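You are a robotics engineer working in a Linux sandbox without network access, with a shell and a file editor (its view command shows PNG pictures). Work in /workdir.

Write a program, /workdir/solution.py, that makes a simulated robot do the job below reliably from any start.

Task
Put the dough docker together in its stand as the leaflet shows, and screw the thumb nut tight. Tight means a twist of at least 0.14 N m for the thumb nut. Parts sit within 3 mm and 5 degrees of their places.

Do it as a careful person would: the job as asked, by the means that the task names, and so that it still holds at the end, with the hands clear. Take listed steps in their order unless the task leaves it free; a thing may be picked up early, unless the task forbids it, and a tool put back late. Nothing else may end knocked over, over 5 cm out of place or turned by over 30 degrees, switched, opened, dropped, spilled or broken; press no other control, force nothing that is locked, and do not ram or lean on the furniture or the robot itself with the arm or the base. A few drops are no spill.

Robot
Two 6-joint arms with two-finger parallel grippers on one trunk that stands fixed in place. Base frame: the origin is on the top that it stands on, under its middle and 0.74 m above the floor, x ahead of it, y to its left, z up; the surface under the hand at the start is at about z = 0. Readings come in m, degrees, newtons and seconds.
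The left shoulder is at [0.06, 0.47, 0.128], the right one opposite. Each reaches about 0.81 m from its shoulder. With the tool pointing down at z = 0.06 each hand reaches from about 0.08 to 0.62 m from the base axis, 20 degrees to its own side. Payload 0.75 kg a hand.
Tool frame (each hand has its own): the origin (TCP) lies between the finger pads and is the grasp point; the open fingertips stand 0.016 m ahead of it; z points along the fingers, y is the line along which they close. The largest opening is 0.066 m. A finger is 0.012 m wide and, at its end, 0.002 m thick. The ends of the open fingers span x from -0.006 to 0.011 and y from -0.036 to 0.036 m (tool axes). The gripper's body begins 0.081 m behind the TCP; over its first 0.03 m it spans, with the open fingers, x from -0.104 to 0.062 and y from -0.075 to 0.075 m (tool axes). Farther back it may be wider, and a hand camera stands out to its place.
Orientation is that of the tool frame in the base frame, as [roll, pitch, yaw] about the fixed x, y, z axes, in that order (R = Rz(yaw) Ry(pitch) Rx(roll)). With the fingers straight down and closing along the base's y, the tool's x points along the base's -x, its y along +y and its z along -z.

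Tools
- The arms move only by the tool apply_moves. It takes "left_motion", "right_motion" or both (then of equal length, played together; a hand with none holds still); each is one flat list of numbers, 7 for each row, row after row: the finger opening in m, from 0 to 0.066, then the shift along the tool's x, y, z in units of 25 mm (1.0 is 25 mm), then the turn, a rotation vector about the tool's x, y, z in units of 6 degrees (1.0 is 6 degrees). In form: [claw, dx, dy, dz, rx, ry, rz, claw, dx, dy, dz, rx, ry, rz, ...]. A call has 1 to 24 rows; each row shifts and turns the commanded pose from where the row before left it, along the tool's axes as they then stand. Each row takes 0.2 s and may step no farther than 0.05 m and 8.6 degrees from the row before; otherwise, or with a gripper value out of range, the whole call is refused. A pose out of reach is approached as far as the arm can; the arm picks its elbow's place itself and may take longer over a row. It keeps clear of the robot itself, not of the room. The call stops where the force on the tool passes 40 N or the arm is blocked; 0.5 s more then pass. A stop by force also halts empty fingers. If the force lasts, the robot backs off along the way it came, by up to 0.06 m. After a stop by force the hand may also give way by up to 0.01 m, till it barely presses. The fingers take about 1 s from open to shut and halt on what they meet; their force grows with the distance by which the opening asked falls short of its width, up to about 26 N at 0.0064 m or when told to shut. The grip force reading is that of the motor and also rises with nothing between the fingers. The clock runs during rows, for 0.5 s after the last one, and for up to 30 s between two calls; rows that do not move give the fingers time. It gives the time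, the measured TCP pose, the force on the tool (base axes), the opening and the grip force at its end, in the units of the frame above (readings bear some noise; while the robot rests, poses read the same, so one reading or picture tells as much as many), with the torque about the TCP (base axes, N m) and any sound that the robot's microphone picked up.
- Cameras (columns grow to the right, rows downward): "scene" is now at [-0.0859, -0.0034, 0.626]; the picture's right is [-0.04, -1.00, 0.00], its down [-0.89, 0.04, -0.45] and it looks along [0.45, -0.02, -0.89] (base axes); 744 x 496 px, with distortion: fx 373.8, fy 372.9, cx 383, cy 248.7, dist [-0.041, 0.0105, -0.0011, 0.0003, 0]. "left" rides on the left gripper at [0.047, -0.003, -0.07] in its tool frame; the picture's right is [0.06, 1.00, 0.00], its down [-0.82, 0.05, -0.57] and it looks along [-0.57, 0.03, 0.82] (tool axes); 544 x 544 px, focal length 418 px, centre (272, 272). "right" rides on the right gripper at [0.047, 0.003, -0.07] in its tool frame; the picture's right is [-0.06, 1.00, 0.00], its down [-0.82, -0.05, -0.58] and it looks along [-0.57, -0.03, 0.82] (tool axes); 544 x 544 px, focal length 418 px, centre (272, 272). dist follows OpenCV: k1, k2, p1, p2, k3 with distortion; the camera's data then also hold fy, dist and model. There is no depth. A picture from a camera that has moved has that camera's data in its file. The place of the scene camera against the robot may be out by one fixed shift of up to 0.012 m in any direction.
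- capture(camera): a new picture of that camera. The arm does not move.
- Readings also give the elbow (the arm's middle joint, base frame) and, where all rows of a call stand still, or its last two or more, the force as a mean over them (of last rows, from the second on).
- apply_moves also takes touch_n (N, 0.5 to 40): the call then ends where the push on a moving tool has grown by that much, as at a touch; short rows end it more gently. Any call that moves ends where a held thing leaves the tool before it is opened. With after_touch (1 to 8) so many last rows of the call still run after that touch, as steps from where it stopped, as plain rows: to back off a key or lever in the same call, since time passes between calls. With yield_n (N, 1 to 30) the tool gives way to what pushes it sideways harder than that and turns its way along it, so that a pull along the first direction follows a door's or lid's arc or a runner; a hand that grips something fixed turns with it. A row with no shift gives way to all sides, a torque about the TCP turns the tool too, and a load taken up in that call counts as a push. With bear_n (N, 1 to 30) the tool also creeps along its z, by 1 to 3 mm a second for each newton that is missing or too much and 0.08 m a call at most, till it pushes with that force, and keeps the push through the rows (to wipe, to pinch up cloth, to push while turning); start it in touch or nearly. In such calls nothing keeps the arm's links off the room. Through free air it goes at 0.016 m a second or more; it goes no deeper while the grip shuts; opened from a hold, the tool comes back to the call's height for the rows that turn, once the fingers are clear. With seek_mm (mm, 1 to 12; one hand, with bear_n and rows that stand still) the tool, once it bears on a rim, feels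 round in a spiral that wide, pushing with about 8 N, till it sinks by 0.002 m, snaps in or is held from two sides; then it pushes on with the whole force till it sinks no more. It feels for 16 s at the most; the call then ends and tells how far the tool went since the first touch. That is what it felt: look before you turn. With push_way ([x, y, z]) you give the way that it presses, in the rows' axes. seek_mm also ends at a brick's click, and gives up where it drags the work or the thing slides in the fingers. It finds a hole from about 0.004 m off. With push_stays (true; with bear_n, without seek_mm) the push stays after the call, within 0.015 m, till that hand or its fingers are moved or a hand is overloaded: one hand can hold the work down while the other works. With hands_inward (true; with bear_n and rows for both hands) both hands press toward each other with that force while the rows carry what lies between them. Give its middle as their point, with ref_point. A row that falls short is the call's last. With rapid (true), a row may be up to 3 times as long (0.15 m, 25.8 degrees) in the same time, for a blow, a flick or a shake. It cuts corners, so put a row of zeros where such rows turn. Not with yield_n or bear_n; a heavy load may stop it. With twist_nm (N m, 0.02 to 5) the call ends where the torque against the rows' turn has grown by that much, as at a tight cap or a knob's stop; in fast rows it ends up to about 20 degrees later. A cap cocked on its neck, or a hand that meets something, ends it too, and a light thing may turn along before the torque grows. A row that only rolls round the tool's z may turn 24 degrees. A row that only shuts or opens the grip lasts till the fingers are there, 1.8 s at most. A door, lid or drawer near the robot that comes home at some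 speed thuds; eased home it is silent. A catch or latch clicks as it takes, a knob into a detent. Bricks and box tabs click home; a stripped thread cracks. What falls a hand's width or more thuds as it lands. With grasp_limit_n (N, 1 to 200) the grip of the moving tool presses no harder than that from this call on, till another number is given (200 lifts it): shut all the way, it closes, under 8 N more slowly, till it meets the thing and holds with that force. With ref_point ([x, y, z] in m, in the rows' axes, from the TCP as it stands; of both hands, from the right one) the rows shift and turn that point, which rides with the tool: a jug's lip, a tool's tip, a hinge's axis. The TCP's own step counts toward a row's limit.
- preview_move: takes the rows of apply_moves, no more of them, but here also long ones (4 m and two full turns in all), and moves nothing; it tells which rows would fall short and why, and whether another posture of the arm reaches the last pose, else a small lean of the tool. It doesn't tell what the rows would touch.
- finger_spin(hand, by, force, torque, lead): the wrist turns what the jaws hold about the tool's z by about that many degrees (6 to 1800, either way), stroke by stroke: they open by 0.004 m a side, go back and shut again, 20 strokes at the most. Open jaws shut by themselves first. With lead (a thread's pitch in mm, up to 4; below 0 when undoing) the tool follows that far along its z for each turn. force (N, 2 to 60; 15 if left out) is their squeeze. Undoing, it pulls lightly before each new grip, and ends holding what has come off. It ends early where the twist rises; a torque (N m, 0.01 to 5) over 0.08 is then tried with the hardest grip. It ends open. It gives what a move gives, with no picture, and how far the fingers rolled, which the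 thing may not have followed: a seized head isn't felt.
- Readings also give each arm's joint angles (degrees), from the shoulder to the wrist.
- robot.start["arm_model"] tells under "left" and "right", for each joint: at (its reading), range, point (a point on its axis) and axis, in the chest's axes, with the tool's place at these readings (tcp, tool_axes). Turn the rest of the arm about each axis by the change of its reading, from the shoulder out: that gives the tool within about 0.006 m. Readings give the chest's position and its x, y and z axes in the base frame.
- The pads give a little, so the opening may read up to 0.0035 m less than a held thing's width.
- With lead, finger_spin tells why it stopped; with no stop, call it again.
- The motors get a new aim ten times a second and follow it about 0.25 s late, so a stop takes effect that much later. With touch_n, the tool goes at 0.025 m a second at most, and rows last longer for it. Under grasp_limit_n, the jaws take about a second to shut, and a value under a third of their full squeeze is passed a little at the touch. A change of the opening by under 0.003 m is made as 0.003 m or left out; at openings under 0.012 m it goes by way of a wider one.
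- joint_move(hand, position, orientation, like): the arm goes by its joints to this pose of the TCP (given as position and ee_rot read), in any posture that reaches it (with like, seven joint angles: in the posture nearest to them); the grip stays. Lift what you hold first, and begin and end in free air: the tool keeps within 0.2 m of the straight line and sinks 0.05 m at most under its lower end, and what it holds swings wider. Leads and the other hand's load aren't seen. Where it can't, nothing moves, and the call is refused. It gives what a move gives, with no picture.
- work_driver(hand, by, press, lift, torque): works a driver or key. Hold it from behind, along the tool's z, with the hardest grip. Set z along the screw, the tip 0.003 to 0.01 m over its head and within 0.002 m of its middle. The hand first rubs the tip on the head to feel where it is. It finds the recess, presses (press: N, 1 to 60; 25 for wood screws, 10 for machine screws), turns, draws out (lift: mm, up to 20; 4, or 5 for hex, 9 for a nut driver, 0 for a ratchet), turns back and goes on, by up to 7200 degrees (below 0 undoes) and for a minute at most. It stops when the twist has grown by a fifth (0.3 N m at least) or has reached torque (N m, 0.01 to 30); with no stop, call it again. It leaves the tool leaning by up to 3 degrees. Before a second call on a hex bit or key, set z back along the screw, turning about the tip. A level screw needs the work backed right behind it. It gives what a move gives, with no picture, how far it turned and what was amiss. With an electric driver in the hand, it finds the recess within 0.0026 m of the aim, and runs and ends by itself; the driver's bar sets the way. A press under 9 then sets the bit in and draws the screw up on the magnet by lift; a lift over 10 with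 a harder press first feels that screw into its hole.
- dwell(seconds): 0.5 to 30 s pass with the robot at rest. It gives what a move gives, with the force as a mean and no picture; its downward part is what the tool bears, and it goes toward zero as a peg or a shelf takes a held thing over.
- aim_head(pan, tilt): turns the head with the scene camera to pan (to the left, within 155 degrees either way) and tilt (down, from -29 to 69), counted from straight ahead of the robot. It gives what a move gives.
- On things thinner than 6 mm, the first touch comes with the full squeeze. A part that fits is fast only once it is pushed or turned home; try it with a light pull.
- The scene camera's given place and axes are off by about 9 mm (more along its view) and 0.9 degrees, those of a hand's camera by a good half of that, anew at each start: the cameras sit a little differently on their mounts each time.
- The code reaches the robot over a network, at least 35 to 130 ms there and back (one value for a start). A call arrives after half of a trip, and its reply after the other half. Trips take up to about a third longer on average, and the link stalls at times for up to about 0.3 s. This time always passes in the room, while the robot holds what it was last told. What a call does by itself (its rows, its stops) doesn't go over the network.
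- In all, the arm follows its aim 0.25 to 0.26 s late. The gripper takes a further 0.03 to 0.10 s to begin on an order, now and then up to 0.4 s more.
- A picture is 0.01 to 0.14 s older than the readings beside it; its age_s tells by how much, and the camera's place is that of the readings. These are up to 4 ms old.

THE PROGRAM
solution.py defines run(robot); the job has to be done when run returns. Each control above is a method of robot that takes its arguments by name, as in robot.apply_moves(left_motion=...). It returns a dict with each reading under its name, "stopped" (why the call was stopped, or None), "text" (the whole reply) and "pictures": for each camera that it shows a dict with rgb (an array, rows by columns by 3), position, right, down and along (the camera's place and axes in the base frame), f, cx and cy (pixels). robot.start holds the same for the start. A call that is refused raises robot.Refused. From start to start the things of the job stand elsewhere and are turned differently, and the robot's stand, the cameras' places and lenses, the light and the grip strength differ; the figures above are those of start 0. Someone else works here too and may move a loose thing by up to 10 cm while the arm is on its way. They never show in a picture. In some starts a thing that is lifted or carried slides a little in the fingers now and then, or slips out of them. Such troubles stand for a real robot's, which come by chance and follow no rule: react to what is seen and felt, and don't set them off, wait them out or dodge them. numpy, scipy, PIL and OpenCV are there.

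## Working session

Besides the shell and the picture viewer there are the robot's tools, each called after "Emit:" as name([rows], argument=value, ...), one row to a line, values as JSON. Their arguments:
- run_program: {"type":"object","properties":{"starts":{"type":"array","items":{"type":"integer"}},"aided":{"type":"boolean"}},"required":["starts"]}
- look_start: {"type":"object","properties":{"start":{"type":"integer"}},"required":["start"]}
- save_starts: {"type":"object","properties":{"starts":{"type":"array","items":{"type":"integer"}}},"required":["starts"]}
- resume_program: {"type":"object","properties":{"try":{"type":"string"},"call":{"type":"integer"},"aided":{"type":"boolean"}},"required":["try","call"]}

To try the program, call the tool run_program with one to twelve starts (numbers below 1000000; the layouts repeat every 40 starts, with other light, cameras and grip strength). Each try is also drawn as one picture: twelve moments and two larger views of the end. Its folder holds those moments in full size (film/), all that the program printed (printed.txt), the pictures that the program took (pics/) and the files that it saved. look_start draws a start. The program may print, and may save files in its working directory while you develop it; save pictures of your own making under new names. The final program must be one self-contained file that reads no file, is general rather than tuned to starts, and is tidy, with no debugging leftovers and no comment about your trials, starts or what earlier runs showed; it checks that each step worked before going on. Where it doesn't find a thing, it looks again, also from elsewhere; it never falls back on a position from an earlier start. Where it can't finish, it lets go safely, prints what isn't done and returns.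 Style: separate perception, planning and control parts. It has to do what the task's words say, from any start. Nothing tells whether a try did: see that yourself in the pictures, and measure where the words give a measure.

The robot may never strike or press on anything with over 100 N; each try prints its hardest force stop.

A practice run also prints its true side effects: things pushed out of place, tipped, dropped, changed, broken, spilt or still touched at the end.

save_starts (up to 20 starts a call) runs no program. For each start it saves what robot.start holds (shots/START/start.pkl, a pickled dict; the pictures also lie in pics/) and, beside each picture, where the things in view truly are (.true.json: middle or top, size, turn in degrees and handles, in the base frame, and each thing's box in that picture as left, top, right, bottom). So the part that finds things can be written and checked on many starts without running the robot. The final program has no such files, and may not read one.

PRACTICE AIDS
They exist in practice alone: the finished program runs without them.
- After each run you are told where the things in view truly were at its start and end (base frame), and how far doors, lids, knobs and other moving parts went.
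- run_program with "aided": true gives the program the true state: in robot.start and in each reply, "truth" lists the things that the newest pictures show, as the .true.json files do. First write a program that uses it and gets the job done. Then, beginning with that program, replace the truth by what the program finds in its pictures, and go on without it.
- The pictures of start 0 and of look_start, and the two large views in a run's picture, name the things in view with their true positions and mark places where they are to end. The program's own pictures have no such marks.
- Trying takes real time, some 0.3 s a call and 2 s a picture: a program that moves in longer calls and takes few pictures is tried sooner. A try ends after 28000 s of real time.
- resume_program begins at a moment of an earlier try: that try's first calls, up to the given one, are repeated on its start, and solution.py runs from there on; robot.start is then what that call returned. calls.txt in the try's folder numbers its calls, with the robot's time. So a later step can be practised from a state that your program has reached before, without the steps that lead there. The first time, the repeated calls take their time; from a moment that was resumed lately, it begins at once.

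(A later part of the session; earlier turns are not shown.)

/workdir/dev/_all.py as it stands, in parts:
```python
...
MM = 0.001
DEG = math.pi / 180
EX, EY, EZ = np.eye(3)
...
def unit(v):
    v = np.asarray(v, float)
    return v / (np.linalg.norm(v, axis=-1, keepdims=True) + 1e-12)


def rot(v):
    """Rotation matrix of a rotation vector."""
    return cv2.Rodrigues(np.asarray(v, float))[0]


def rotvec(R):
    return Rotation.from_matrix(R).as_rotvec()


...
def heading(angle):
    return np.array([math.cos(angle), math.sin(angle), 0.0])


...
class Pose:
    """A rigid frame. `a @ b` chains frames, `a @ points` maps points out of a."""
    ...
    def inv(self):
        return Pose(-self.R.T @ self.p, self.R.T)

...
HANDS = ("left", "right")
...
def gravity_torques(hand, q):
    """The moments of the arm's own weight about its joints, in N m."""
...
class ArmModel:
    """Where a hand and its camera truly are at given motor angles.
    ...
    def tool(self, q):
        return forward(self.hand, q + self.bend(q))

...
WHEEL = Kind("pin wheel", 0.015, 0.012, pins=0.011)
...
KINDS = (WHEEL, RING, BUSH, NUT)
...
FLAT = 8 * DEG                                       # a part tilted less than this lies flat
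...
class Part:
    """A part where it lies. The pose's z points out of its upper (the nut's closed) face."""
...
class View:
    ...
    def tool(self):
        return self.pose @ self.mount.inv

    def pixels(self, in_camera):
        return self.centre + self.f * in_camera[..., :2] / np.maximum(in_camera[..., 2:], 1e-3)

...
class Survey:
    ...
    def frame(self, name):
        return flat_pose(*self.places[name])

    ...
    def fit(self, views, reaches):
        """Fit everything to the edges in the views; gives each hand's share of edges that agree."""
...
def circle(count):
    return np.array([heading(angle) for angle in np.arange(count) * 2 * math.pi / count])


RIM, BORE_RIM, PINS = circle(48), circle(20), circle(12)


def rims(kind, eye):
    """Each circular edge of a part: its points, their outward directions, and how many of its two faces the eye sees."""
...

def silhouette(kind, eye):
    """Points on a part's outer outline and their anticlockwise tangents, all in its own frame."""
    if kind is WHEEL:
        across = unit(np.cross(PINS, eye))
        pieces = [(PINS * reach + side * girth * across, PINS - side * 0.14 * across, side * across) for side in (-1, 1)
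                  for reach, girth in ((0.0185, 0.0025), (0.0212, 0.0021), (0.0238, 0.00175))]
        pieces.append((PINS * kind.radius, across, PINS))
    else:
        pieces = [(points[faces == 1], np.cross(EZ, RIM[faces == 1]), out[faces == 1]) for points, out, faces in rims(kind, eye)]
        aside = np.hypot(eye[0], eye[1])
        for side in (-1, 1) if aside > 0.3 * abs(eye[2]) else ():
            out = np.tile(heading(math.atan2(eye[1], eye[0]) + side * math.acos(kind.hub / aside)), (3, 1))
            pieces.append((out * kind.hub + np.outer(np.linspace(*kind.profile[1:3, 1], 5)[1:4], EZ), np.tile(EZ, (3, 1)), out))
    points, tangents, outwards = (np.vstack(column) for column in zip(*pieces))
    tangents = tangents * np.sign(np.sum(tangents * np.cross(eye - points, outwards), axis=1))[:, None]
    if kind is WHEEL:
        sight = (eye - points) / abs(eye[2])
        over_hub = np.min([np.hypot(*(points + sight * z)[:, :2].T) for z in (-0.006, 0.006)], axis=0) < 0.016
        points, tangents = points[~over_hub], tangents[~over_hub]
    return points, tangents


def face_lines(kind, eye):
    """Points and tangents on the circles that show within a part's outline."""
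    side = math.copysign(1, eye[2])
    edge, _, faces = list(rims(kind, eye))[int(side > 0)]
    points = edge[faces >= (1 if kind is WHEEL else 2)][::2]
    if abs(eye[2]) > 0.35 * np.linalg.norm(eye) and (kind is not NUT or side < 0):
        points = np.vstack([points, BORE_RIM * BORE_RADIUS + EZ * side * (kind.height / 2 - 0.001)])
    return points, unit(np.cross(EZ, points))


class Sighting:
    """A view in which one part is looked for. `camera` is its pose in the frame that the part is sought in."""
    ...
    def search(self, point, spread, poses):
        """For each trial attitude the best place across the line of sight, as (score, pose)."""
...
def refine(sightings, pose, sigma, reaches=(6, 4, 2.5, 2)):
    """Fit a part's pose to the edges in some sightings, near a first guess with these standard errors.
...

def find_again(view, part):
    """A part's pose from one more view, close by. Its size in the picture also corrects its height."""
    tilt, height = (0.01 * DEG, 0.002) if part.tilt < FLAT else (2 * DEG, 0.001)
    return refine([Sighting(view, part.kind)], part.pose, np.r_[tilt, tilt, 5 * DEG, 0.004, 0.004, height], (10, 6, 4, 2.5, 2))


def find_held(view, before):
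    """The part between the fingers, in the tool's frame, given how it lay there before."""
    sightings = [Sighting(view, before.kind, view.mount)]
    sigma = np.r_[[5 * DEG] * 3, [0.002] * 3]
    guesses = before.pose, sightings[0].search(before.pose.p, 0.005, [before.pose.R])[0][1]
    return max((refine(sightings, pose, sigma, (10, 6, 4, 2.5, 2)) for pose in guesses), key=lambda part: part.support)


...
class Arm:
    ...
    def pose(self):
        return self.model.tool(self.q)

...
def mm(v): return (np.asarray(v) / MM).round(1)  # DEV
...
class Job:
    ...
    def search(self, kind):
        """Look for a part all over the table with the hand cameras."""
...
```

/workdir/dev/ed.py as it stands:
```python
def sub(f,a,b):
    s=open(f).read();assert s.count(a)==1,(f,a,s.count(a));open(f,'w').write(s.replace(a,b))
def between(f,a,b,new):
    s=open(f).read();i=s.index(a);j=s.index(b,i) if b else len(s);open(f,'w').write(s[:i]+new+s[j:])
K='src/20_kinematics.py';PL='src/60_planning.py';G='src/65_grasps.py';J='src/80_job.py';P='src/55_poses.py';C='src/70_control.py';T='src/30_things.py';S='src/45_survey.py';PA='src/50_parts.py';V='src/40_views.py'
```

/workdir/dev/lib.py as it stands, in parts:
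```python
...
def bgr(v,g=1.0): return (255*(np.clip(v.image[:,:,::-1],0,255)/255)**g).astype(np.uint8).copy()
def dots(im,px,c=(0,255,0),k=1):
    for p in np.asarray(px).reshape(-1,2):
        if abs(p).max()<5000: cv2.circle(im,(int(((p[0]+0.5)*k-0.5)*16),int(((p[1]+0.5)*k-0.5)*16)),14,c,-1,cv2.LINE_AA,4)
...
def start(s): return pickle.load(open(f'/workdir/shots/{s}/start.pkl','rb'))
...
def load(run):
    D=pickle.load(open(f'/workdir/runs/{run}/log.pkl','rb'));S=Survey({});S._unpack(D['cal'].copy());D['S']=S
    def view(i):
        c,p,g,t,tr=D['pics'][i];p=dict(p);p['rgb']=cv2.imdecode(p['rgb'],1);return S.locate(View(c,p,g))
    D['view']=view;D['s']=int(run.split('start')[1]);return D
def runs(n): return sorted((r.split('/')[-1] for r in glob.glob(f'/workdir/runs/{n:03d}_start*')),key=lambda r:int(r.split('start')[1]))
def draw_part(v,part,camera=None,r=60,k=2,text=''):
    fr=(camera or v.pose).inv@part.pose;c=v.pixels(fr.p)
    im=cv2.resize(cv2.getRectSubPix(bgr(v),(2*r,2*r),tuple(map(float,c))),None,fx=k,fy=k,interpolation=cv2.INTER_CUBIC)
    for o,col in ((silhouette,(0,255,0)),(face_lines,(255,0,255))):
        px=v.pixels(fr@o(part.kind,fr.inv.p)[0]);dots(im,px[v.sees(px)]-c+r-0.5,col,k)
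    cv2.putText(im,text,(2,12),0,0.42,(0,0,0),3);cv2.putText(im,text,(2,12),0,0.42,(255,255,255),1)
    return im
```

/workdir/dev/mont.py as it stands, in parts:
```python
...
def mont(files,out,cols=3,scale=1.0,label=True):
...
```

```bash
cd /workdir/dev; ls exp; cat exp/dev.py; cat t20.py; for s in 40 47 51; do echo "=== $s"; grep -v -E "settle|down |hover|wind" ../runs/019_start$s/say.txt | awk 'NR>0' | tail -32 | cut -c1-170; done
```

```text
common.py
dev.py
e1.py
e2.py
e3.py
e4.py
e5.py

from lib import *
import _all
_all.say=lambda *a:None
class A: pass
for s in range(40):
    S=true_survey(s);B=Bench(S);P=true_parts(s);J=Job(None);J.bench=B
    for p in P:
        if p.pose.p[0]>0.06 and p.tilt<0.1 and abs(p.pose.p[1])<0.33: continue
        B.loose=[o for o in P if o is p or (o.kind is not p.kind and KINDS.index(o.kind)>1)]
        a=A();a.hand='left' if p.pose.p[1]>0.03 else 'right';a.q=PARKED;row=[]
        for dq in (0,-1.5):
            e=np.zeros(16);e[0]=dq*DEG;a.model=ArmModel(a.hand,e)
            t=time.time();out=[]
            for i,(ok,pil,opts) in enumerate(J.grasp_options(a,p)):
                L=list(itertools.islice(opts,12))
                br=[pil.base_room(a.model.motors(v.tool)) for v in L]
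                if L:
                    h=Part(p.kind,L[0].tool.inv@p.pose)
                    out.append('%d: n%d room %.0f/%.0f lean %.0f roll %.0f cam%+.1f z%.1f'%(i,len(L),br[0]/MM,max(br)/MM,math.atan2(h.pose.axis[0],-h.pose.axis[2])/DEG,math.asin(h.pose.axis[1])/DEG,L[0].tool.R[2,0],h.pose.p[2]/MM))
                    if max(br)>0.008: break
            hard=not out or int(out[-1][0])==3 or max(br)<0.008 or 'cam-0.' in out[-1] and L[0].tool.R[2,0]<-0.3
            row.append((hard,' ; '.join(out[-1:]) or 'NONE',time.time()-t))
        if row[0][0] or row[1][0]: print(s,p.kind.name[:4],mm(p.pose.p[:2]),'t%.0f'%(p.tilt/DEG),'|',row[0][1],'||',row[1][1],'%.1fs'%row[1][2])
=== 40
622 #102   not allowed left [  60.    2.  147.   41.   77. -158.]
622 #102   not allowed left [ 67.  -8. 149.  37.  68.  33.]
622 #102   not allowed left [ 73. -14. 150.  33.  64.  42.]
622 #102   not allowed left [  70.  -11.  149.   37.   68. -143.]
622 #102   not allowed left [  64.   -5.  148.   39.   72. -151.]
622 #102   not allowed left [  60.    2.  147.   41.   77. -158.]
628 #102 SETBACK the right arm finds no way
628 #103 ===== 7 pin wheel [-25.  212.5  14. ] s0.43 loose 5
637 #105 inspect left [-22.6 210.8  16.1] off [ 2.4 -1.7  2.1] tilt 26 s0.77 2
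646 #105   grasp False 62.0 [  67.    3.  144.   61.   65. -153.]
647 #106   again [ 1.8 -0.5 -0.3] s0.33
647 #106 SETBACK the pin wheel is no longer where it was
654 #107 ===== 7 pin wheel [-10.  305.5  14. ] s0.46 loose 5
662 #109 inspect left [ -8.9 301.4  14.2] off [ 1.1 -4.1  0.2] tilt 0 s0.63 2
662 #109   not allowed left [ 67.  -8. 149.  37.  68.  33.]
662 #109   not allowed left [ 73. -14. 150.  33.  64.  42.]
662 #109   not allowed left [  70.  -11.  149.   37.   68. -143.]
662 #109   not allowed left [  64.   -5.  148.   39.   72. -151.]
662 #109   not allowed left [  60.    2.  147.   41.   77. -158.]
662 #109   not allowed left [ 67.  -8. 149.  37.  68.  33.]
662 #109   not allowed left [ 73. -14. 150.  33.  64.  42.]
662 #109   not allowed left [  70.  -11.  149.   37.   68. -143.]
662 #109   not allowed left [  64.   -5.  148.   39.   72. -151.]
662 #109   not allowed left [  60.    2.  147.   41.   77. -158.]
669 #109 SETBACK the right arm finds no way
669 #110 ===== 7 pin wheel [-25.  212.5  14. ] s0.43 loose 5
677 #112 inspect left [-22.6 210.9  15.9] off [ 2.4 -1.6  1.9] tilt 26 s0.75 2
686 #112   grasp False 62.0 [  66.    3.  145.   61.   65. -154.]
687 #113   again [ 1.3 -1.  -0.2] s0.33
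687 #113 SETBACK the pin wheel is no longer where it was
687 #113 GAVE UP the pin wheel could not be put on
694 #113 END cpu 61
=== 47
705 #116   again [ 0.8  0.4 -0.4] s0.30
705 #116 SETBACK the pin wheel is no longer where it was
711 #117 ===== 9 pin wheel [-26.5 251.5  14. ] s0.37 loose 3
719 #119 inspect left [-25.6 253.1  12.1] off [ 0.9  1.6 -1.9] tilt 21 s0.79 2
719 #119   not allowed left [ 67. -12. 157.  59.  56.  36.]
719 #119   not allowed left [  63.   -8.  157.   63.   61. -151.]
727 #119   grasp False 62.0 [  70.  -15.  157.   58.   54. -137.]
728 #120   again [ 0.7  0.5 -0.6] s0.30
728 #120 SETBACK the pin wheel is no longer where it was
734 #121 ===== 9 pin wheel [-26.5 251.5  14. ] s0.37 loose 3
743 #123 inspect left [-25.9 252.9  11.9] off [ 0.6  1.4 -2.1] tilt 21 s0.81 2
743 #123   not allowed left [ 67. -12. 157.  59.  55.  36.]
743 #123   not allowed left [  63.   -8.  157.   63.   61. -151.]
751 #123   grasp False 62.0 [  71.  -15.  157.   58.   54. -136.]
752 #124   again [ 1.4  0.1 -0.3] s0.30
752 #124 SETBACK the pin wheel is no longer where it was
758 #125 ===== 9 pin wheel [-26.5 251.5  14. ] s0.37 loose 3
766 #127 inspect left [-25.6 253.   12. ] off [ 0.9  1.5 -2. ] tilt 21 s0.80 2
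766 #127   not allowed left [ 67. -12. 157.  59.  56.  37.]
766 #127   not allowed left [  63.   -8.  157.   62.   61. -151.]
774 #127   grasp False 62.0 [  71.  -15.  156.   57.   54. -136.]
776 #128   again [-0.3 -0.  -0.4] s0.29
776 #128 SETBACK the pin wheel is no longer where it was
782 #129 ===== 9 pin wheel [-26.5 251.5  14. ] s0.36 loose 3
790 #131 inspect left [-25.8 253.   12.2] off [ 0.7  1.5 -1.8] tilt 21 s0.81 2
790 #131   not allowed left [ 67. -12. 157.  59.  56.  36.]
790 #131   not allowed left [  63.   -8.  157.   63.   61. -151.]
798 #131   grasp False 62.0 [  70.  -15.  157.   58.   54. -137.]
799 #132   again [-0.   0.1  0. ] s0.34
799 #132 SETBACK the pin wheel is no longer where it was
799 #132 GAVE UP the pin wheel could not be put on
805 #132 END cpu 59
=== 51
815 #128 ===== 9 pin wheel [-26.5 199.   14. ] s0.41 loose 3
824 #130 inspect left [-23.9 197.1  12.8] off [ 2.6 -1.9 -1.2] tilt 25 s0.82 2
832 #130   grasp False 62.0 [  69.    8.  136.   59.   68. -144.]
833 #131   again [-0.1  0.5 -0.8] s0.32
833 #131 SETBACK the pin wheel is no longer where it was
840 #132 ===== 9 pin wheel [-26.5 199.   14. ] s0.41 loose 3
848 #134 inspect left [-23.9 197.1  12.6] off [ 2.6 -1.9 -1.4] tilt 25 s0.84 2
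857 #134   grasp False 62.0 [  69.    8.  136.   60.   68. -144.]
858 #135   again [-0.2  0.8 -0.3] s0.30
858 #135 SETBACK the pin wheel is no longer where it was
865 #136 ===== 9 pin wheel [-26.5 199.   14. ] s0.41 loose 3
874 #138 inspect left [-23.9 197.3  12.5] off [ 2.6 -1.7 -1.5] tilt 25 s0.84 2
882 #138   grasp False 62.0 [  69.    7.  137.   60.   68. -144.]
883 #139   again [ 0.2  0.7 -0.2] s0.31
883 #139 SETBACK the pin wheel is no longer where it was
890 #140 ===== 9 pin wheel [-26.5 199.   14. ] s0.41 loose 3
899 #142 inspect left [-24.  197.1  12.5] off [ 2.5 -1.9 -1.5] tilt 25 s0.83 2
907 #142   grasp False 62.0 [  69.    8.  136.   59.   68. -144.]
908 #143   again [-0.4  0.5 -0.5] s0.29
908 #143 SETBACK the pin wheel is no longer where it was
915 #144 ===== 9 pin wheel [-26.5 199.   14. ] s0.41 loose 3
924 #146 inspect left [-23.9 197.6  12.6] off [ 2.6 -1.4 -1.4] tilt 25 s0.83 2
932 #146   grasp False 62.0 [  69.    8.  136.   60.   67. -144.]
934 #147   again [ 0.4  0.2 -0.6] s0.26
934 #147 SETBACK the pin wheel is no longer where it was
940 #148 ===== 9 pin wheel [-26.5 199.   14. ] s0.41 loose 3
949 #150 inspect left [-24.  197.2  12.5] off [ 2.5 -1.8 -1.5] tilt 25 s0.84 2
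958 #150   grasp False 62.0 [  69.    7.  136.   59.   68. -144.]
959 #151   again [ 0.8  1.2 -0.4] s0.31
959 #151 SETBACK the pin wheel is no longer where it was
959 #151 GAVE UP the pin wheel could not be put on
966 #151 END cpu 68
```

```bash
cd /workdir/dev; cat mont.py; cat > t21.py <<'EOF'
from lib import *
ims=[]
for run,idxs in (('019_start40',[113]),('019_start47',[132]),('019_start51',[151]),('019_start53',[150]),('019_start66',[134])):
    D=load(run)
    for r in D['rec']:
        if r['tag']=='again' and r['pic'] in idxs:
            v=D['view'](r['pic']);kind=[k for k in KINDS if k.name==r['kind']][0]
            part=Part(kind,Pose(*r['before']))
            s=Sighting(v,kind)
            im=bgr(v);fr=v.pose.inv@part.pose
            dots(im,v.pixels(fr@silhouette(kind,fr.inv.p)[0]))
            ims.append(im)
            res=s.search(part.pose.p,0.01,[part.pose.R@rot(EZ*a*DEG) for a in (-4,0,4)])
            for sc,p in res:
                f=refine([s],p,np.r_[3*DEG,3*DEG,5*DEG,0.004,0.004,0.004],(6,4,2.5,2))
                print(run,'%.2f'%sc,mm(p.p-part.pose.p),mm(f.pose.p-part.pose.p),(rotvec(f.pose.R@part.pose.R.T)/DEG).round(1),'%.2f'%f.support,'eye',unit(fr.inv.p).round(2),'cam',mm(v.pose.p))
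mont(ims,3)
EOF
python3 t21.py
```

```text
import sys,cv2,numpy as np
def mont(files,out,cols=3,scale=1.0,label=True):
    ims=[]
    for f in files:
        im=cv2.imread(f) if isinstance(f,str) else f
        if label and isinstance(f,str): cv2.putText(im,f.split('/')[-1][:-4],(5,20),0,0.6,(0,255,0),2)
        ims.append(im)
    H=max(i.shape[0] for i in ims);W=max(i.shape[1] for i in ims)
    rows=(len(ims)+cols-1)//cols
    M=np.zeros((H*rows,W*cols,3),np.uint8)
    for k,i in enumerate(ims): M[k//cols*H:k//cols*H+i.shape[0],k%cols*W:k%cols*W+i.shape[1]]=i
    if scale!=1: M=cv2.resize(M,None,fx=scale,fy=scale,interpolation=cv2.INTER_AREA if scale<1 else cv2.INTER_CUBIC)
    cv2.imwrite(out,M)
if __name__=='__main__':
    mont(sys.argv[3:],'/workdir/view/a.png',int(sys.argv[1]),float(sys.argv[2]))
019_start40 0.53 [ 0.2 -1.  -1.2] [-2.6 -1.7 -2.3] [-0.8  1.4  1.3] 0.31 eye [ 1.    0.06 -0.05] cam [ 79.5 237.7  59. ]
019_start40 0.51 [ 0.   0.1 -1.2] [-0.8  0.3 -1.4] [-1.9  1.   4. ] 0.33 eye [ 1.    0.06 -0.05] cam [ 79.5 237.7  59. ]
019_start40 0.46 [ 0.4 -2.1 -0. ] [-1.3 -2.  -1.1] [ 2.7 -0.4 -4.1] 0.27 eye [ 1.    0.06 -0.05] cam [ 79.5 237.7  59. ]
019_start47 0.34 [-1.   2.2  0.8] [0.9 2.  1.7] [ 1.7 -0.2 -4.1] 0.27 eye [0.99 0.04 0.17] cam [ 70.3 292.3  70.6]
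019_start47 0.34 [-0.4  1.1 -0.2] [-0.3  0.6  0.1] [-2.1  1.8  3.8] 0.34 eye [0.99 0.04 0.17] cam [ 70.3 292.3  70.6]
019_start47 0.32 [-0.   0.1 -0.1] [-0.8 -0.  -0.3] [ 0.3  2.  -0.4] 0.31 eye [0.99 0.04 0.17] cam [ 70.3 292.3  70.6]
019_start51 0.54 [-0.2  2.4 -2.2] [-1.4  1.9 -3.2] [-1.5  1.2  3.6] 0.29 eye [ 1.    0.04 -0.05] cam [ 75.6 209.2  54.1]
019_start51 0.54 [-0.2  2.4 -2.2] [-1.   2.  -3.1] [0.  0.8 0.2] 0.31 eye [ 1.    0.04 -0.05] cam [ 75.6 209.2  54.1]
019_start51 0.50 [-0.1  1.3 -2.3] [-2.3  1.7 -3.8] [ 1.8  1.5 -4.2] 0.26 eye [ 1.    0.04 -0.05] cam [ 75.6 209.2  54.1]
019_start53 0.65 [ 0.6  0.3 -5. ] [-1.1  0.5 -6. ] [-0.1  0.7 -0.7] 0.74 eye [ 0.88 -0.46  0.13] cam [  72.2 -209.5   48.1]
019_start53 0.65 [ 0.  -0.6 -4.6] [-1.1  0.5 -6.1] [ 0.  -0.6 -4.7] 0.73 eye [ 0.88 -0.46  0.13] cam [  72.2 -209.5   48.1]
019_start53 0.65 [ 0.  -0.6 -4.6] [-1.1  0.5 -6.1] [-0.   2.2  2.9] 0.72 eye [ 0.88 -0.46  0.13] cam [  72.2 -209.5   48.1]
019_start66 0.85 [ 0.1 -0.5 -3.4] [-1.3  0.1 -4.6] [ 0.1  0.3 -0.1] 0.67 eye [ 0.93 -0.3  -0.2 ] cam [  63.8 -214.9   60.7]
019_start66 0.84 [ 0.1 -0.5 -3.4] [-2.   0.5 -4.7] [ 2.8  0.8 -3.8] 0.65 eye [ 0.93 -0.3  -0.2 ] cam [  63.8 -214.9   60.7]
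019_start66 0.84 [ 0.1 -0.5 -3.4] [-1.8  0.4 -4.6] [-1.5  3.   2.6] 0.62 eye [ 0.93 -0.3  -0.2 ] cam [  63.8 -214.9   60.7]Traceback (most recent call last):
  File "/workdir/dev/t21.py", line 17, in <module>
    mont(ims,3)
    ~~~~^^^^^^^
  File "/workdir/dev/mont.py", line 13, in mont
    cv2.imwrite(out,M)
    ~~~~~~~~~~~^^^^^^^
cv2.error: OpenCV(4.12.0) :-1: error: (-5:Bad argument) in function 'imwrite'
> Overload resolution failed:
>  - Expected 'filename' to be a str or path-like object
>  - Expected 'filename' to be a str or path-like object
```

```bash
cd /workdir/dev; sed -i "s/mont(ims,3)/mont(ims,'\/workdir\/view\/a.png',3)/" t21.py; python3 t21.py >/dev/null
```

```text
(no output)
```

View /workdir/view/a.png

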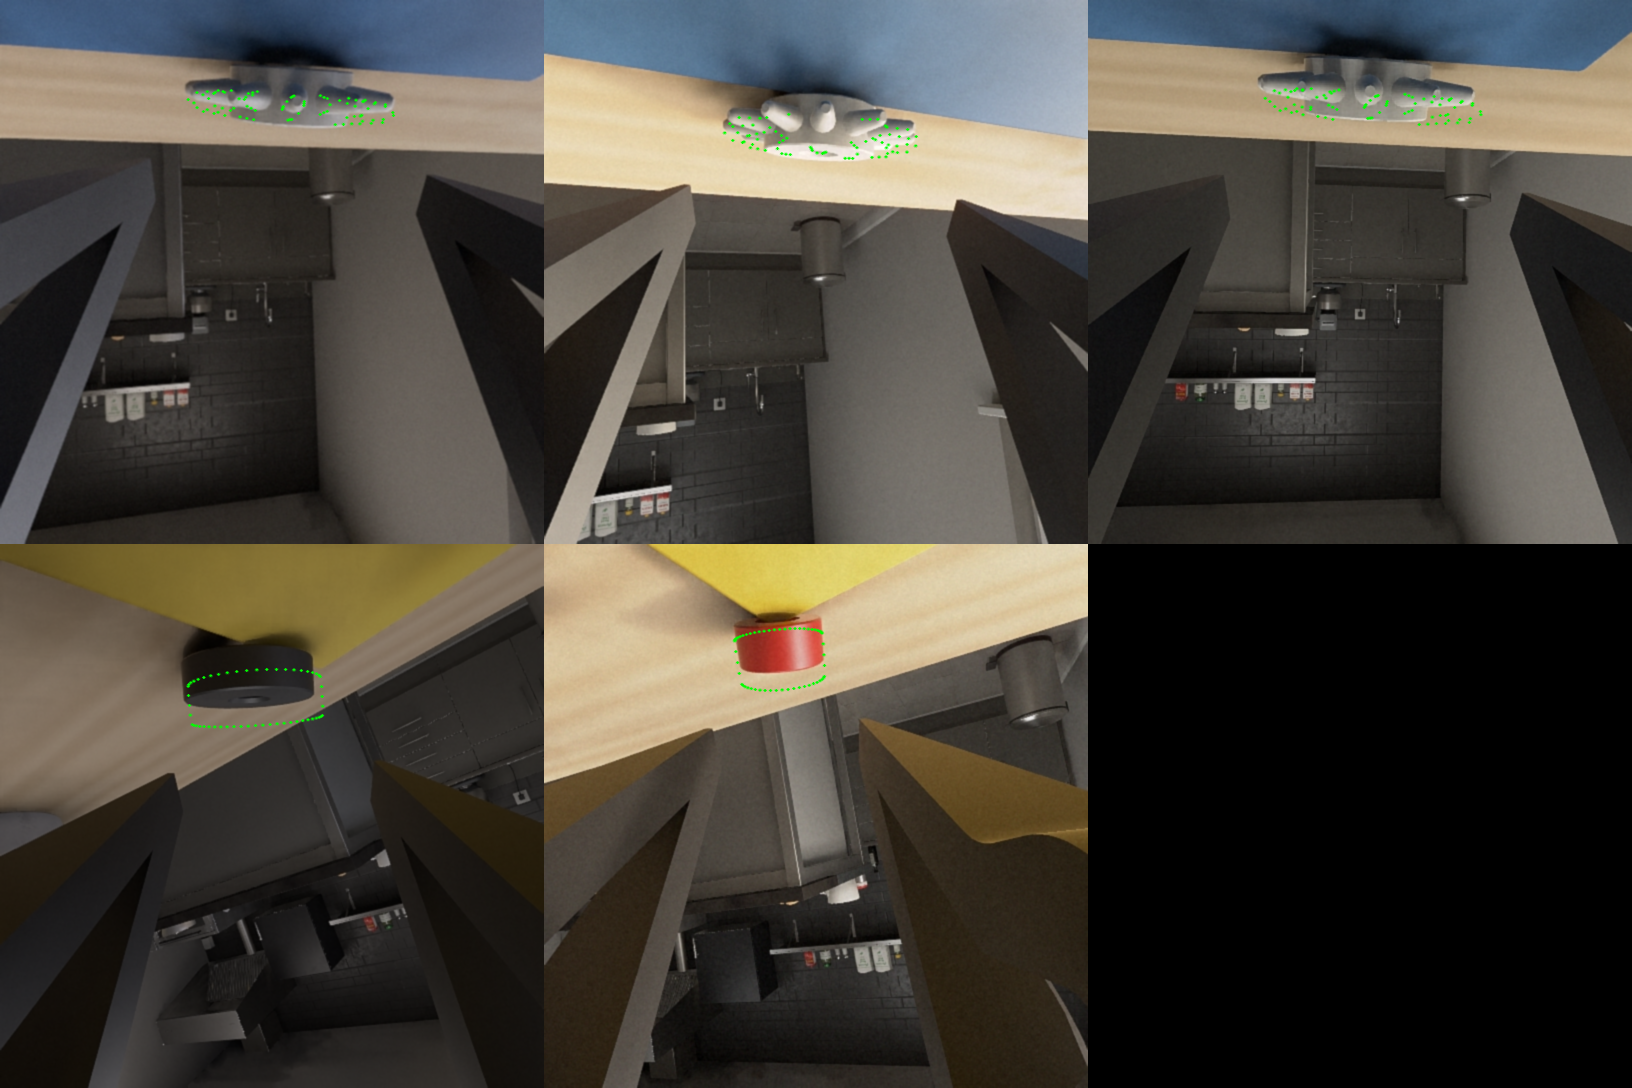

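```bash
cd /workdir/dev; cat > t22.py <<'EOF'
from lib import *
D=load('019_start53')
for i in (20,60,150):
    c,p,g,t,tr=D['pics'][i]
    print(c,t,tr and [(x['name'],x['centre'],x['yaw'],x['tilt']) for x in tr])
S=D['S']
for h in HANDS: print(h,(S.arms[h].errors/np.r_[[DEG]*9,[MM]*3,[DEG]*4]).round(2))
for run in runs(19):
    D=load(run) if glob.glob(f'/workdir/runs/{run}/log.pkl') else None
    if D is None or D['cal'] is None: continue
    print(run,*[(D['S'].arms[h].errors[12:]/DEG).round(2) for h in HANDS])
print(start(0)['arm_model']['left'])
EOF
python3 t22.py 2>&1 | cut -c1-900
```

```text
Traceback (most recent call last):
  File "/workdir/dev/t22.py", line 5, in <module>
    print(c,t,tr and [(x['name'],x['centre'],x['yaw'],x['tilt']) for x in tr])
                                             ~^^^^^^^
KeyError: 'yaw'
```

```bash
cd /workdir/dev; sed -i "s/x\['yaw'\],x\['tilt'\]/x.get('yaw'),x.get('tilt')/" t22.py; python3 t22.py 2>&1 | cut -c1-900
```

```text
right 109.8 [('end bush', [0.213, -0.224, 0.013], 60.0, 0), ('pin wheel', [-0.002, 0.243, 0.014], -58.0, 0), ('spacer ring', [0.07, -0.176, 0.013], 108.0, 0), ('pin wheel', [0.077, 0.297, 0.014], -93.0, 0), ('spacer ring', [0.051, -0.271, 0.013], 103.0, 0), ('pin wheel', [0.118, 0.201, 0.014], -93.0, 0), ('spacer ring', [0.238, -0.175, 0.011], 84.0, 44), ('pin wheel', [0.151, 0.28, 0.014], 56.0, 0), ('spacer ring', [0.102, -0.279, 0.013], -118.0, 0), ('pin wheel', [0.204, 0.155, 0.014], -93.0, 0), ('end bush', [-0.011, -0.165, 0.01], -2.0, 21), ('thumb nut', [0.255, -0.283, 0.013], 87.0, 90), ('yellow parts board', [0.101, -0.244, 0.004], -88.0, 0), ('docker handle', [0.167, -0.024, 0.084], -90.0, 0), ('docker stand', [0.167, -0.01, 0.045], -90.0, 0), ('napkin', [0.312, -0.521, 0.016], None, None)]
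right 406.1 [('end bush', [0.166, 0.06, 0.031], -65.0, 0), ('pin wheel', [-0.002, 0.243, 0.014], -58.0, 0), ('spacer ring', [0.069, -0.177, 0.013], 108.0, 0), ('pin wheel', [0.077, 0.297, 0.014], -93.0, 0), ('spacer ring', [0.051, -0.271, 0.013], 103.0, 0), ('pin wheel', [0.118, 0.201, 0.014], -93.0, 0), ('pin wheel', [0.166, 0.059, 0.063], 4.0, 0), ('spacer ring', [0.167, 0.059, 0.139], 151.0, 1), ('pin wheel', [0.166, 0.06, 0.041], 7.0, 0), ('end bush', [-0.012, -0.165, 0.01], -2.0, 21), ('thumb nut', [0.255, -0.283, 0.013], 87.0, 90), ('docker handle', [0.167, -0.025, 0.084], -90.0, 0), ('docker stand', [0.167, -0.01, 0.045], -90.0, 0), ('dough docker leaflet', [0.395, 0.048, 0.133], -95.0, 0), ('blue wheel board', [0.12, 0.248, 0.004], -93.0, 0), ('yellow parts board', [0.101, -0.244, 0.004], -88.0, 0)]
right 987.2 [('end bush', [0.167, 0.06, 0.03], -65.0, 0), ('pin wheel', [0.167, 0.06, 0.128], 89.0, 0), ('pin wheel', [0.167, 0.06, 0.106], 0.0, 0), ('pin wheel', [0.167, 0.06, 0.084], 8.0, 0), ('pin wheel', [0.167, 0.06, 0.063], 4.0, 0), ('pin wheel', [0.167, 0.06, 0.041], 7.0, 0), ('end bush', [-0.012, -0.165, 0.01], -2.0, 21), ('thumb nut', [0.255, -0.283, 0.013], 87.0, 90), ('yellow parts board', [0.101, -0.244, 0.004], -88.0, 0), ('docker handle', [0.167, -0.025, 0.084], -90.0, 0), ('docker stand', [0.167, -0.01, 0.045], -90.0, 0), ('blue wheel board', [0.12, 0.248, 0.004], -93.0, 0), ('dough docker leaflet', [0.395, 0.048, 0.133], -95.0, 0)]
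left [-0.23  0.31 -0.42  1.71  0.66 -2.81 -0.76 -0.68  0.05  9.17 -3.64 -8.43  0.08 -0.22  1.38  1.2 ]
right [-1.54 -0.85  0.73  1.5   2.81  1.67  0.21 -0.15  0.53  3.86  0.34  8.86  0.14 -0.22  0.52  0.58]
019_start40 [-0.02 -0.01  1.18  0.46] [ 0.03 -0.2  -0.28 -0.01]
019_start44 [ 0.07 -0.29 -0.02  0.55] [ 0.01 -0.27 -0.44  0.31]
019_start47 [ 0.03 -0.28 -0.02  0.53] [ 0.12 -0.11  0.46  0.67]
019_start50 [-0.03 -0.16  0.16  0.8 ] [ 0.02 -0.18  0.35  0.43]
019_start51 [-0.   -0.4   0.38  0.66] [-0.03 -0.5  -0.36 -0.05]
019_start53 [ 0.08 -0.22  1.38  1.2 ] [ 0.14 -0.22  0.52  0.58]
019_start64 [ 0.08 -0.19  0.2   0.12] [ 0.01 -0.33 -0.25  0.75]
019_start65 [ 0.07 -0.16  0.16  0.74] [ 0.01 -0.15 -0.09 -0.05]
019_start66 [ 0.   -0.47  0.05  0.86] [ 0.05 -0.11  0.13  0.5 ]
019_start70 [ 0.06 -0.27 -0.06  0.89] [-0.04 -0.22  0.49  0.64]
Traceback (most recent call last):
  File "/workdir/dev/t22.py", line 9, in <module>
    D=load(run) if glob.glob(f'/workdir/runs/{run}/log.pkl') else None
      ~~~~^^^^^
  File "/workdir/dev/lib.py", line 40, in load
    D=pickle.load(open(f'/workdir/runs/{run}/log.pkl','rb'));S=Survey({});S._unpack(D['cal'].copy());D['S']=S
                                                                                    ^^^^^^^^^^^^^
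AttributeError: 'NoneType' object has no attribute 'copy'
```

```bash
cd /workdir/dev; cat > t23.py <<'EOF'
from lib import *
import _all
from multiprocessing import Pool
cv2.setNumThreads(1)
def job(a):
    run,mode=a
    D=load(run);S0=D['S']
    base=ArmModel.SIGMA[:16].copy()
    if mode=='ext':
        ArmModel.SIGMA=np.r_[base,np.array([0.3,0.3,0.5,0.5,0.5])*DEG,3*DEG]
        def bend(self,q):
            t=gravity_torques(self.hand,q)
            return self.errors[:6]+np.r_[0,self.errors[12:16],self.errors[21]]*t+np.r_[0,self.errors[16:21]]*np.tanh(t/0.05)
        ArmModel.bend=bend
        for h in HANDS: S0.arms[h]=ArmModel(h,np.r_[S0.arms[h].errors,np.zeros(6)])
    first={};views=[]
    for i,(c,p,g,t,tr) in enumerate(D['pics']):
        if c=='scene':
            if not any(v.camera=='scene' for v in views): views.append(D['view'](i))
            continue
        moved=False
        for x in tr or []:
            if 'board' in x['name'] or 'stand' in x['name']:
                k=(tuple(x['centre']),x['yaw'])
                if first.setdefault(x['name'],k)!=k and (('blue' in x['name'])==(c=='left') or 'stand' in x['name']): moved=True
        if not moved and g>0.03:
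            v=D['view'](i);v.i=i
            if v.tool.p[2]<0.12 or i<20 or v.gap>0.036 and not (0.046<v.gap<0.054): views.append(v)
    ag=S0.fit(views,(15,8,5,3,3))
    e=np.concatenate([e for v,n,e in S0.last if v.camera!='scene' and n!='fingers'])
    out='%s %s n%d agree %s rms %.3f\n'%(run,mode,len(views),{h:round(float(x),2) for h,x in ag.items()},np.mean(np.minimum(abs(e),2)))
    for h in HANDS: out+='   %s %s\n'%(h[0],(S0.arms[h].errors[12:]/DEG).round(2))
    return out
if __name__=='__main__':
    L=[(r,m) for r in ('019_start40','019_start47','019_start51','019_start53','019_start66','019_start50','019_start65') for m in ('base','ext')]
    with Pool(4,maxtasksperchild=1) as p:
        for o in p.imap(job,L): print(o,end='',flush=True)
EOF
nproc; time OMP_NUM_THREADS=1 OPENBLAS_NUM_THREADS=1 python3 t23.py
```

```text
2
019_start40 base n63 agree {'left': 0.92, 'right': 0.95} rms 0.724
   l [ 0.02  0.06  0.13 -0.14]
   r [ 0.04 -0.23  0.06  0.28]
019_start40 ext n63 agree {'left': 0.92, 'right': 0.95} rms 0.690
   l [ 0.01  0.09 -0.72 -0.21  0.   -0.03  0.18  0.04 -0.5  -0.92]
   r [ 0.03 -0.25  0.72  0.64  0.04  0.06 -0.09 -0.05 -0.48 -0.86]
019_start47 base n87 agree {'left': 0.93, 'right': 0.9} rms 0.810
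   l [ 0.07  0.14 -0.53 -0.32]
   r [ 0.09 -0.16  0.39  0.61]
019_start47 ext n87 agree {'left': 0.93, 'right': 0.91} rms 0.779
   l [ 0.11 -0.02 -0.54 -0.77 -0.04  0.03 -0.02  0.2  -0.14 -0.25]
   r [ 0.06 -0.16 -0.07  0.69  0.09  0.02  0.05 -0.01  0.4   0.72]
019_start51 base n49 agree {'left': 0.89, 'right': 0.94} rms 0.733
   l [-0.04  0.02 -0.26  0.22]
   r [-0.07 -0.04  0.25 -0.2 ]
019_start51 ext n49 agree {'left': 0.91, 'right': 0.94} rms 0.651
   l [-0.2  -0.29 -0.96  1.65  0.2   0.01  0.2  -0.32 -0.21 -0.37]
   r [-0.06 -0.01  0.38  0.09  0.16 -0.06 -0.05 -0.03 -0.13 -0.39]
019_start53 base n98 agree {'left': 0.93, 'right': 0.91} rms 0.747
   l [ 0.   -0.12  0.61  0.68]
   r [0.16 0.03 0.53 0.08]
019_start53 ext n98 agree {'left': 0.93, 'right': 0.91} rms 0.736
   l [-0.   -0.09  1.26  0.78  0.05 -0.04 -0.1  -0.02  0.02  0.03]
   r [ 0.17  0.03  0.24  0.12 -0.01  0.1   0.05  0.04  0.53  0.64]
019_start66 base n92 agree {'left': 0.86, 'right': 0.94} rms 0.819
   l [ 0.05 -0.06  0.44  0.82]
   r [ 0.01  0.06  0.33 -0.14]
019_start66 ext n92 agree {'left': 0.87, 'right': 0.96} rms 0.765
   l [ 0.03 -0.13 -0.84 -0.65  0.29  0.    0.18  0.36 -0.66 -1.19]
   r [ 0.    0.04  0.02 -0.48  0.23 -0.03  0.06  0.09 -1.36 -2.44]
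019_start50 base n93 agree {'left': 0.86, 'right': 0.93} rms 0.875
   l [ 0.03 -0.05 -0.22  0.48]
   r [ 0.01 -0.    0.4   0.17]
019_start50 ext n93 agree {'left': 0.87, 'right': 0.94} rms 0.824
   l [ 0.07 -0.09 -1.42  0.5  -0.85  0.03  0.15 -0.01  0.14  0.26]
   r [ 0.02 -0.02 -0.03 -0.23 -0.07 -0.02  0.07  0.07  0.13  0.24]
019_start65 base n77 agree {'left': 0.85, 'right': 0.94} rms 0.870
   l [ 0.1  -0.02  0.15  0.61]
   r [ 0.03 -0.08  0.6   0.71]
019_start65 ext n77 agree {'left': 0.85, 'right': 0.95} rms 0.857
   l [ 0.1  -0.03  0.16  0.39 -0.04 -0.01  0.    0.04 -0.73 -1.32]
   r [ 0.03 -0.09  0.62  0.89 -0.02  0.03 -0.02 -0.03 -0.53 -0.95]
real	1m30.333s
user	2m50.115s
sys	0m3.466s
```

```bash
cd /workdir/dev; cat > /tmp/e.py <<'EOF'
import sys; sys.path.insert(0,'/workdir/dev')
from ed import *
between(P,'def silhouette(kind, eye):','def face_lines','''def hub_outline(kind, eye):
    """Pieces of the outline of a part's round body, each as points, tangents and outward directions."""
    pieces = [(points[faces == 1], np.cross(EZ, RIM[faces == 1]), out[faces == 1]) for points, out, faces in rims(kind, eye)]
    aside = np.hypot(eye[0], eye[1])
    for side in (-1, 1) if aside > 0.3 * abs(eye[2]) else ():
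        out = np.tile(heading(math.atan2(eye[1], eye[0]) + side * math.acos(min(1.0, kind.hub / aside))), (3, 1))
        pieces.append((out * kind.hub + np.outer(np.linspace(*kind.profile[1:3, 1], 5)[1:4], EZ), np.tile(EZ, (3, 1)), out))
    return pieces


def pins_outline(eye):
    """The like pieces for the sides and ends of a wheel's pins."""
    across = unit(np.cross(PINS, eye))
    pieces = [(PINS * reach + side * girth * across, PINS - side * 0.14 * across, side * across)
              for side in (-1, 1) for reach, girth in PIN_SECTIONS]
    return pieces + [(PINS * WHEEL.radius, across, PINS)]


def against_wheel(points, eye):
    """Which points an eye sees in front of or behind a wheel's hub or pins."""
    rays = unit(points - eye)
    to_pins = (PINS[:, None] * PIN_SECTIONS[:, :1]).reshape(-1, 3) - eye
    misses = np.sum(to_pins ** 2, axis=1) - (rays @ to_pins.T) ** 2
    at_faces = (np.array([[-0.5], [0.5]]) * WHEEL.height - eye[2]) / (rays[:, 2] + 1e-12)
    nearest = np.clip(-rays[:, :2] @ eye[:2] / np.sum(rays[:, :2] ** 2, axis=1), at_faces.min(0), at_faces.max(0))
    return (np.any(misses < np.tile(PIN_SECTIONS[:, 1], len(PINS)) ** 2, axis=1)
            | (np.linalg.norm(eye[:2] + rays[:, :2] * nearest[:, None], axis=1) < WHEEL.hub))


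def silhouette(kind, eye):
    """Points on a part's outer outline and their anticlockwise tangents, all in its own frame."""
    from_above = abs(unit(eye)[2]) > 0.6
    pieces = ([] if kind is WHEEL and from_above else hub_outline(kind, eye)) + (pins_outline(eye) if kind is WHEEL else [])
    points, tangents, outwards = (np.vstack(column) for column in zip(*pieces))
    normals = unit(np.cross(tangents, eye - points))
    sides = np.sign(np.sum(normals * outwards, axis=1))[:, None]
    keep = ~against_wheel(points + 0.0008 * sides * normals, eye) if kind is WHEEL else slice(None)
    return points[keep], (tangents * sides)[keep]


''')
sub(P,'''RIM, BORE_RIM, PINS = circle(48), circle(20), circle(12)
''','''RIM, BORE_RIM, PINS = circle(48), circle(20), circle(12)
PIN_SECTIONS = np.array([[18.5, 2.5], [21.2, 2.1], [23.8, 1.75]]) * MM      # from the wheel's axis, and the pin's radius there
''')
between(P,'def find_again','def find_held','''def find_again(view, part):
    """A part's pose from one more view, close by. Its size in the picture tells how far off it is."""
    sightings = [Sighting(view, part.kind)]
    tilt = 0.01 * DEG if part.tilt < FLAT else 2 * DEG
    sigma = np.r_[tilt, tilt, 4 * DEG, 0.003, 0.003, 0.002]
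    guesses = part.pose, sightings[0].search(part.pose.p, 0.009, [part.pose.R])[0][1]
    return max((refine(sightings, pose, sigma, (10, 6, 4, 2.5, 2)) for pose in guesses), key=lambda found: found.support)


''')
EOF
python3 /tmp/e.py
cat > t21.py <<'EOF'
from lib import *
ims=[];rows=[]
for run in runs(19):
    if run.endswith('71'): continue
    D=load(run);seen=set()
    for r in D['rec']:
        if r['tag']=='again':
            v=D['view'](r['pic']);kind=[k for k in KINDS if k.name==r['kind']][0]
            part=Part(kind,Pose(*r['before']))
            key=tuple((part.pose.p[:2]/0.01).round())
            if key in seen: continue
            seen.add(key)
            f=find_again(v,part);eye=unit(part.pose.inv@v.pose.p)
            d=f.pose.p-r['pose'][0]
            rows.append((kind.name,r['support'],f.support,np.linalg.norm(d)))
            if np.linalg.norm(d)>0.0006 or abs(f.support-r['support'])>0.08 or f.support<0.5:
                print(run[-2:],r['pic'],kind.name[:5],'old %.2f new %.2f'%(r['support'],f.support),mm(r['pose'][0]-part.pose.p),mm(f.pose.p-part.pose.p),(rotvec(f.pose.R@part.pose.R.T)/DEG).round(1),'eye %.2f'%eye[2])
                ims.append(draw_part(v,f,r=130,k=1,text='%s %d %.2f'%(run[-2:],r['pic'],f.support)))
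print(len(rows))
mont(ims[:36],'/workdir/view/a.png',6)
EOF
python3 t21.py
```

```text
40 85 pin w old 0.38 new 0.60 [ 0.9 -0.1 -0.8] [ 0.5  0.1 -2.3] [ 0.3 -0.6 -0.5] eye -0.04
44 81 space old 0.68 new 0.84 [ 0.5  0.3 -1. ] [-0.3  0.4 -2.8] [-0.3 -0.2  0.6] eye 0.69
47 97 pin w old 0.23 new 0.79 [-0.3  0.6 -0.1] [-0.2 -0.1 -2.5] [-0.1  0.6 -0.3] eye 0.16
51 102 space old 0.66 new 0.85 [-0.3 -0.3 -1.5] [-0.7  0.1 -3.2] [ 0.3 -0.1 -0.4] eye 0.85
51 115 pin w old 0.29 new 0.62 [-0.4  0.3 -0.8] [-0.1  1.3 -4.3] [ 0.8 -1.  -0.2] eye -0.06
53 114 end b old 0.13 new 0.71 [ 1.3  0.3 -0.8] [-0.8  0.1 -5.6] [ 0.1  0.6 -1. ] eye 0.14
66 98 space old 0.32 new 0.61 [ 0.6 -0.4 -0.4] [-1.4  0.9 -4. ] [ 0.7  1.6 -0.2] eye -0.19
75 41 space old 0.66 new 0.79 [ 1.3  0.5 -1.5] [ 0.6  0.6 -3.3] [-0.  -1.3  0.1] eye 0.98
124
```

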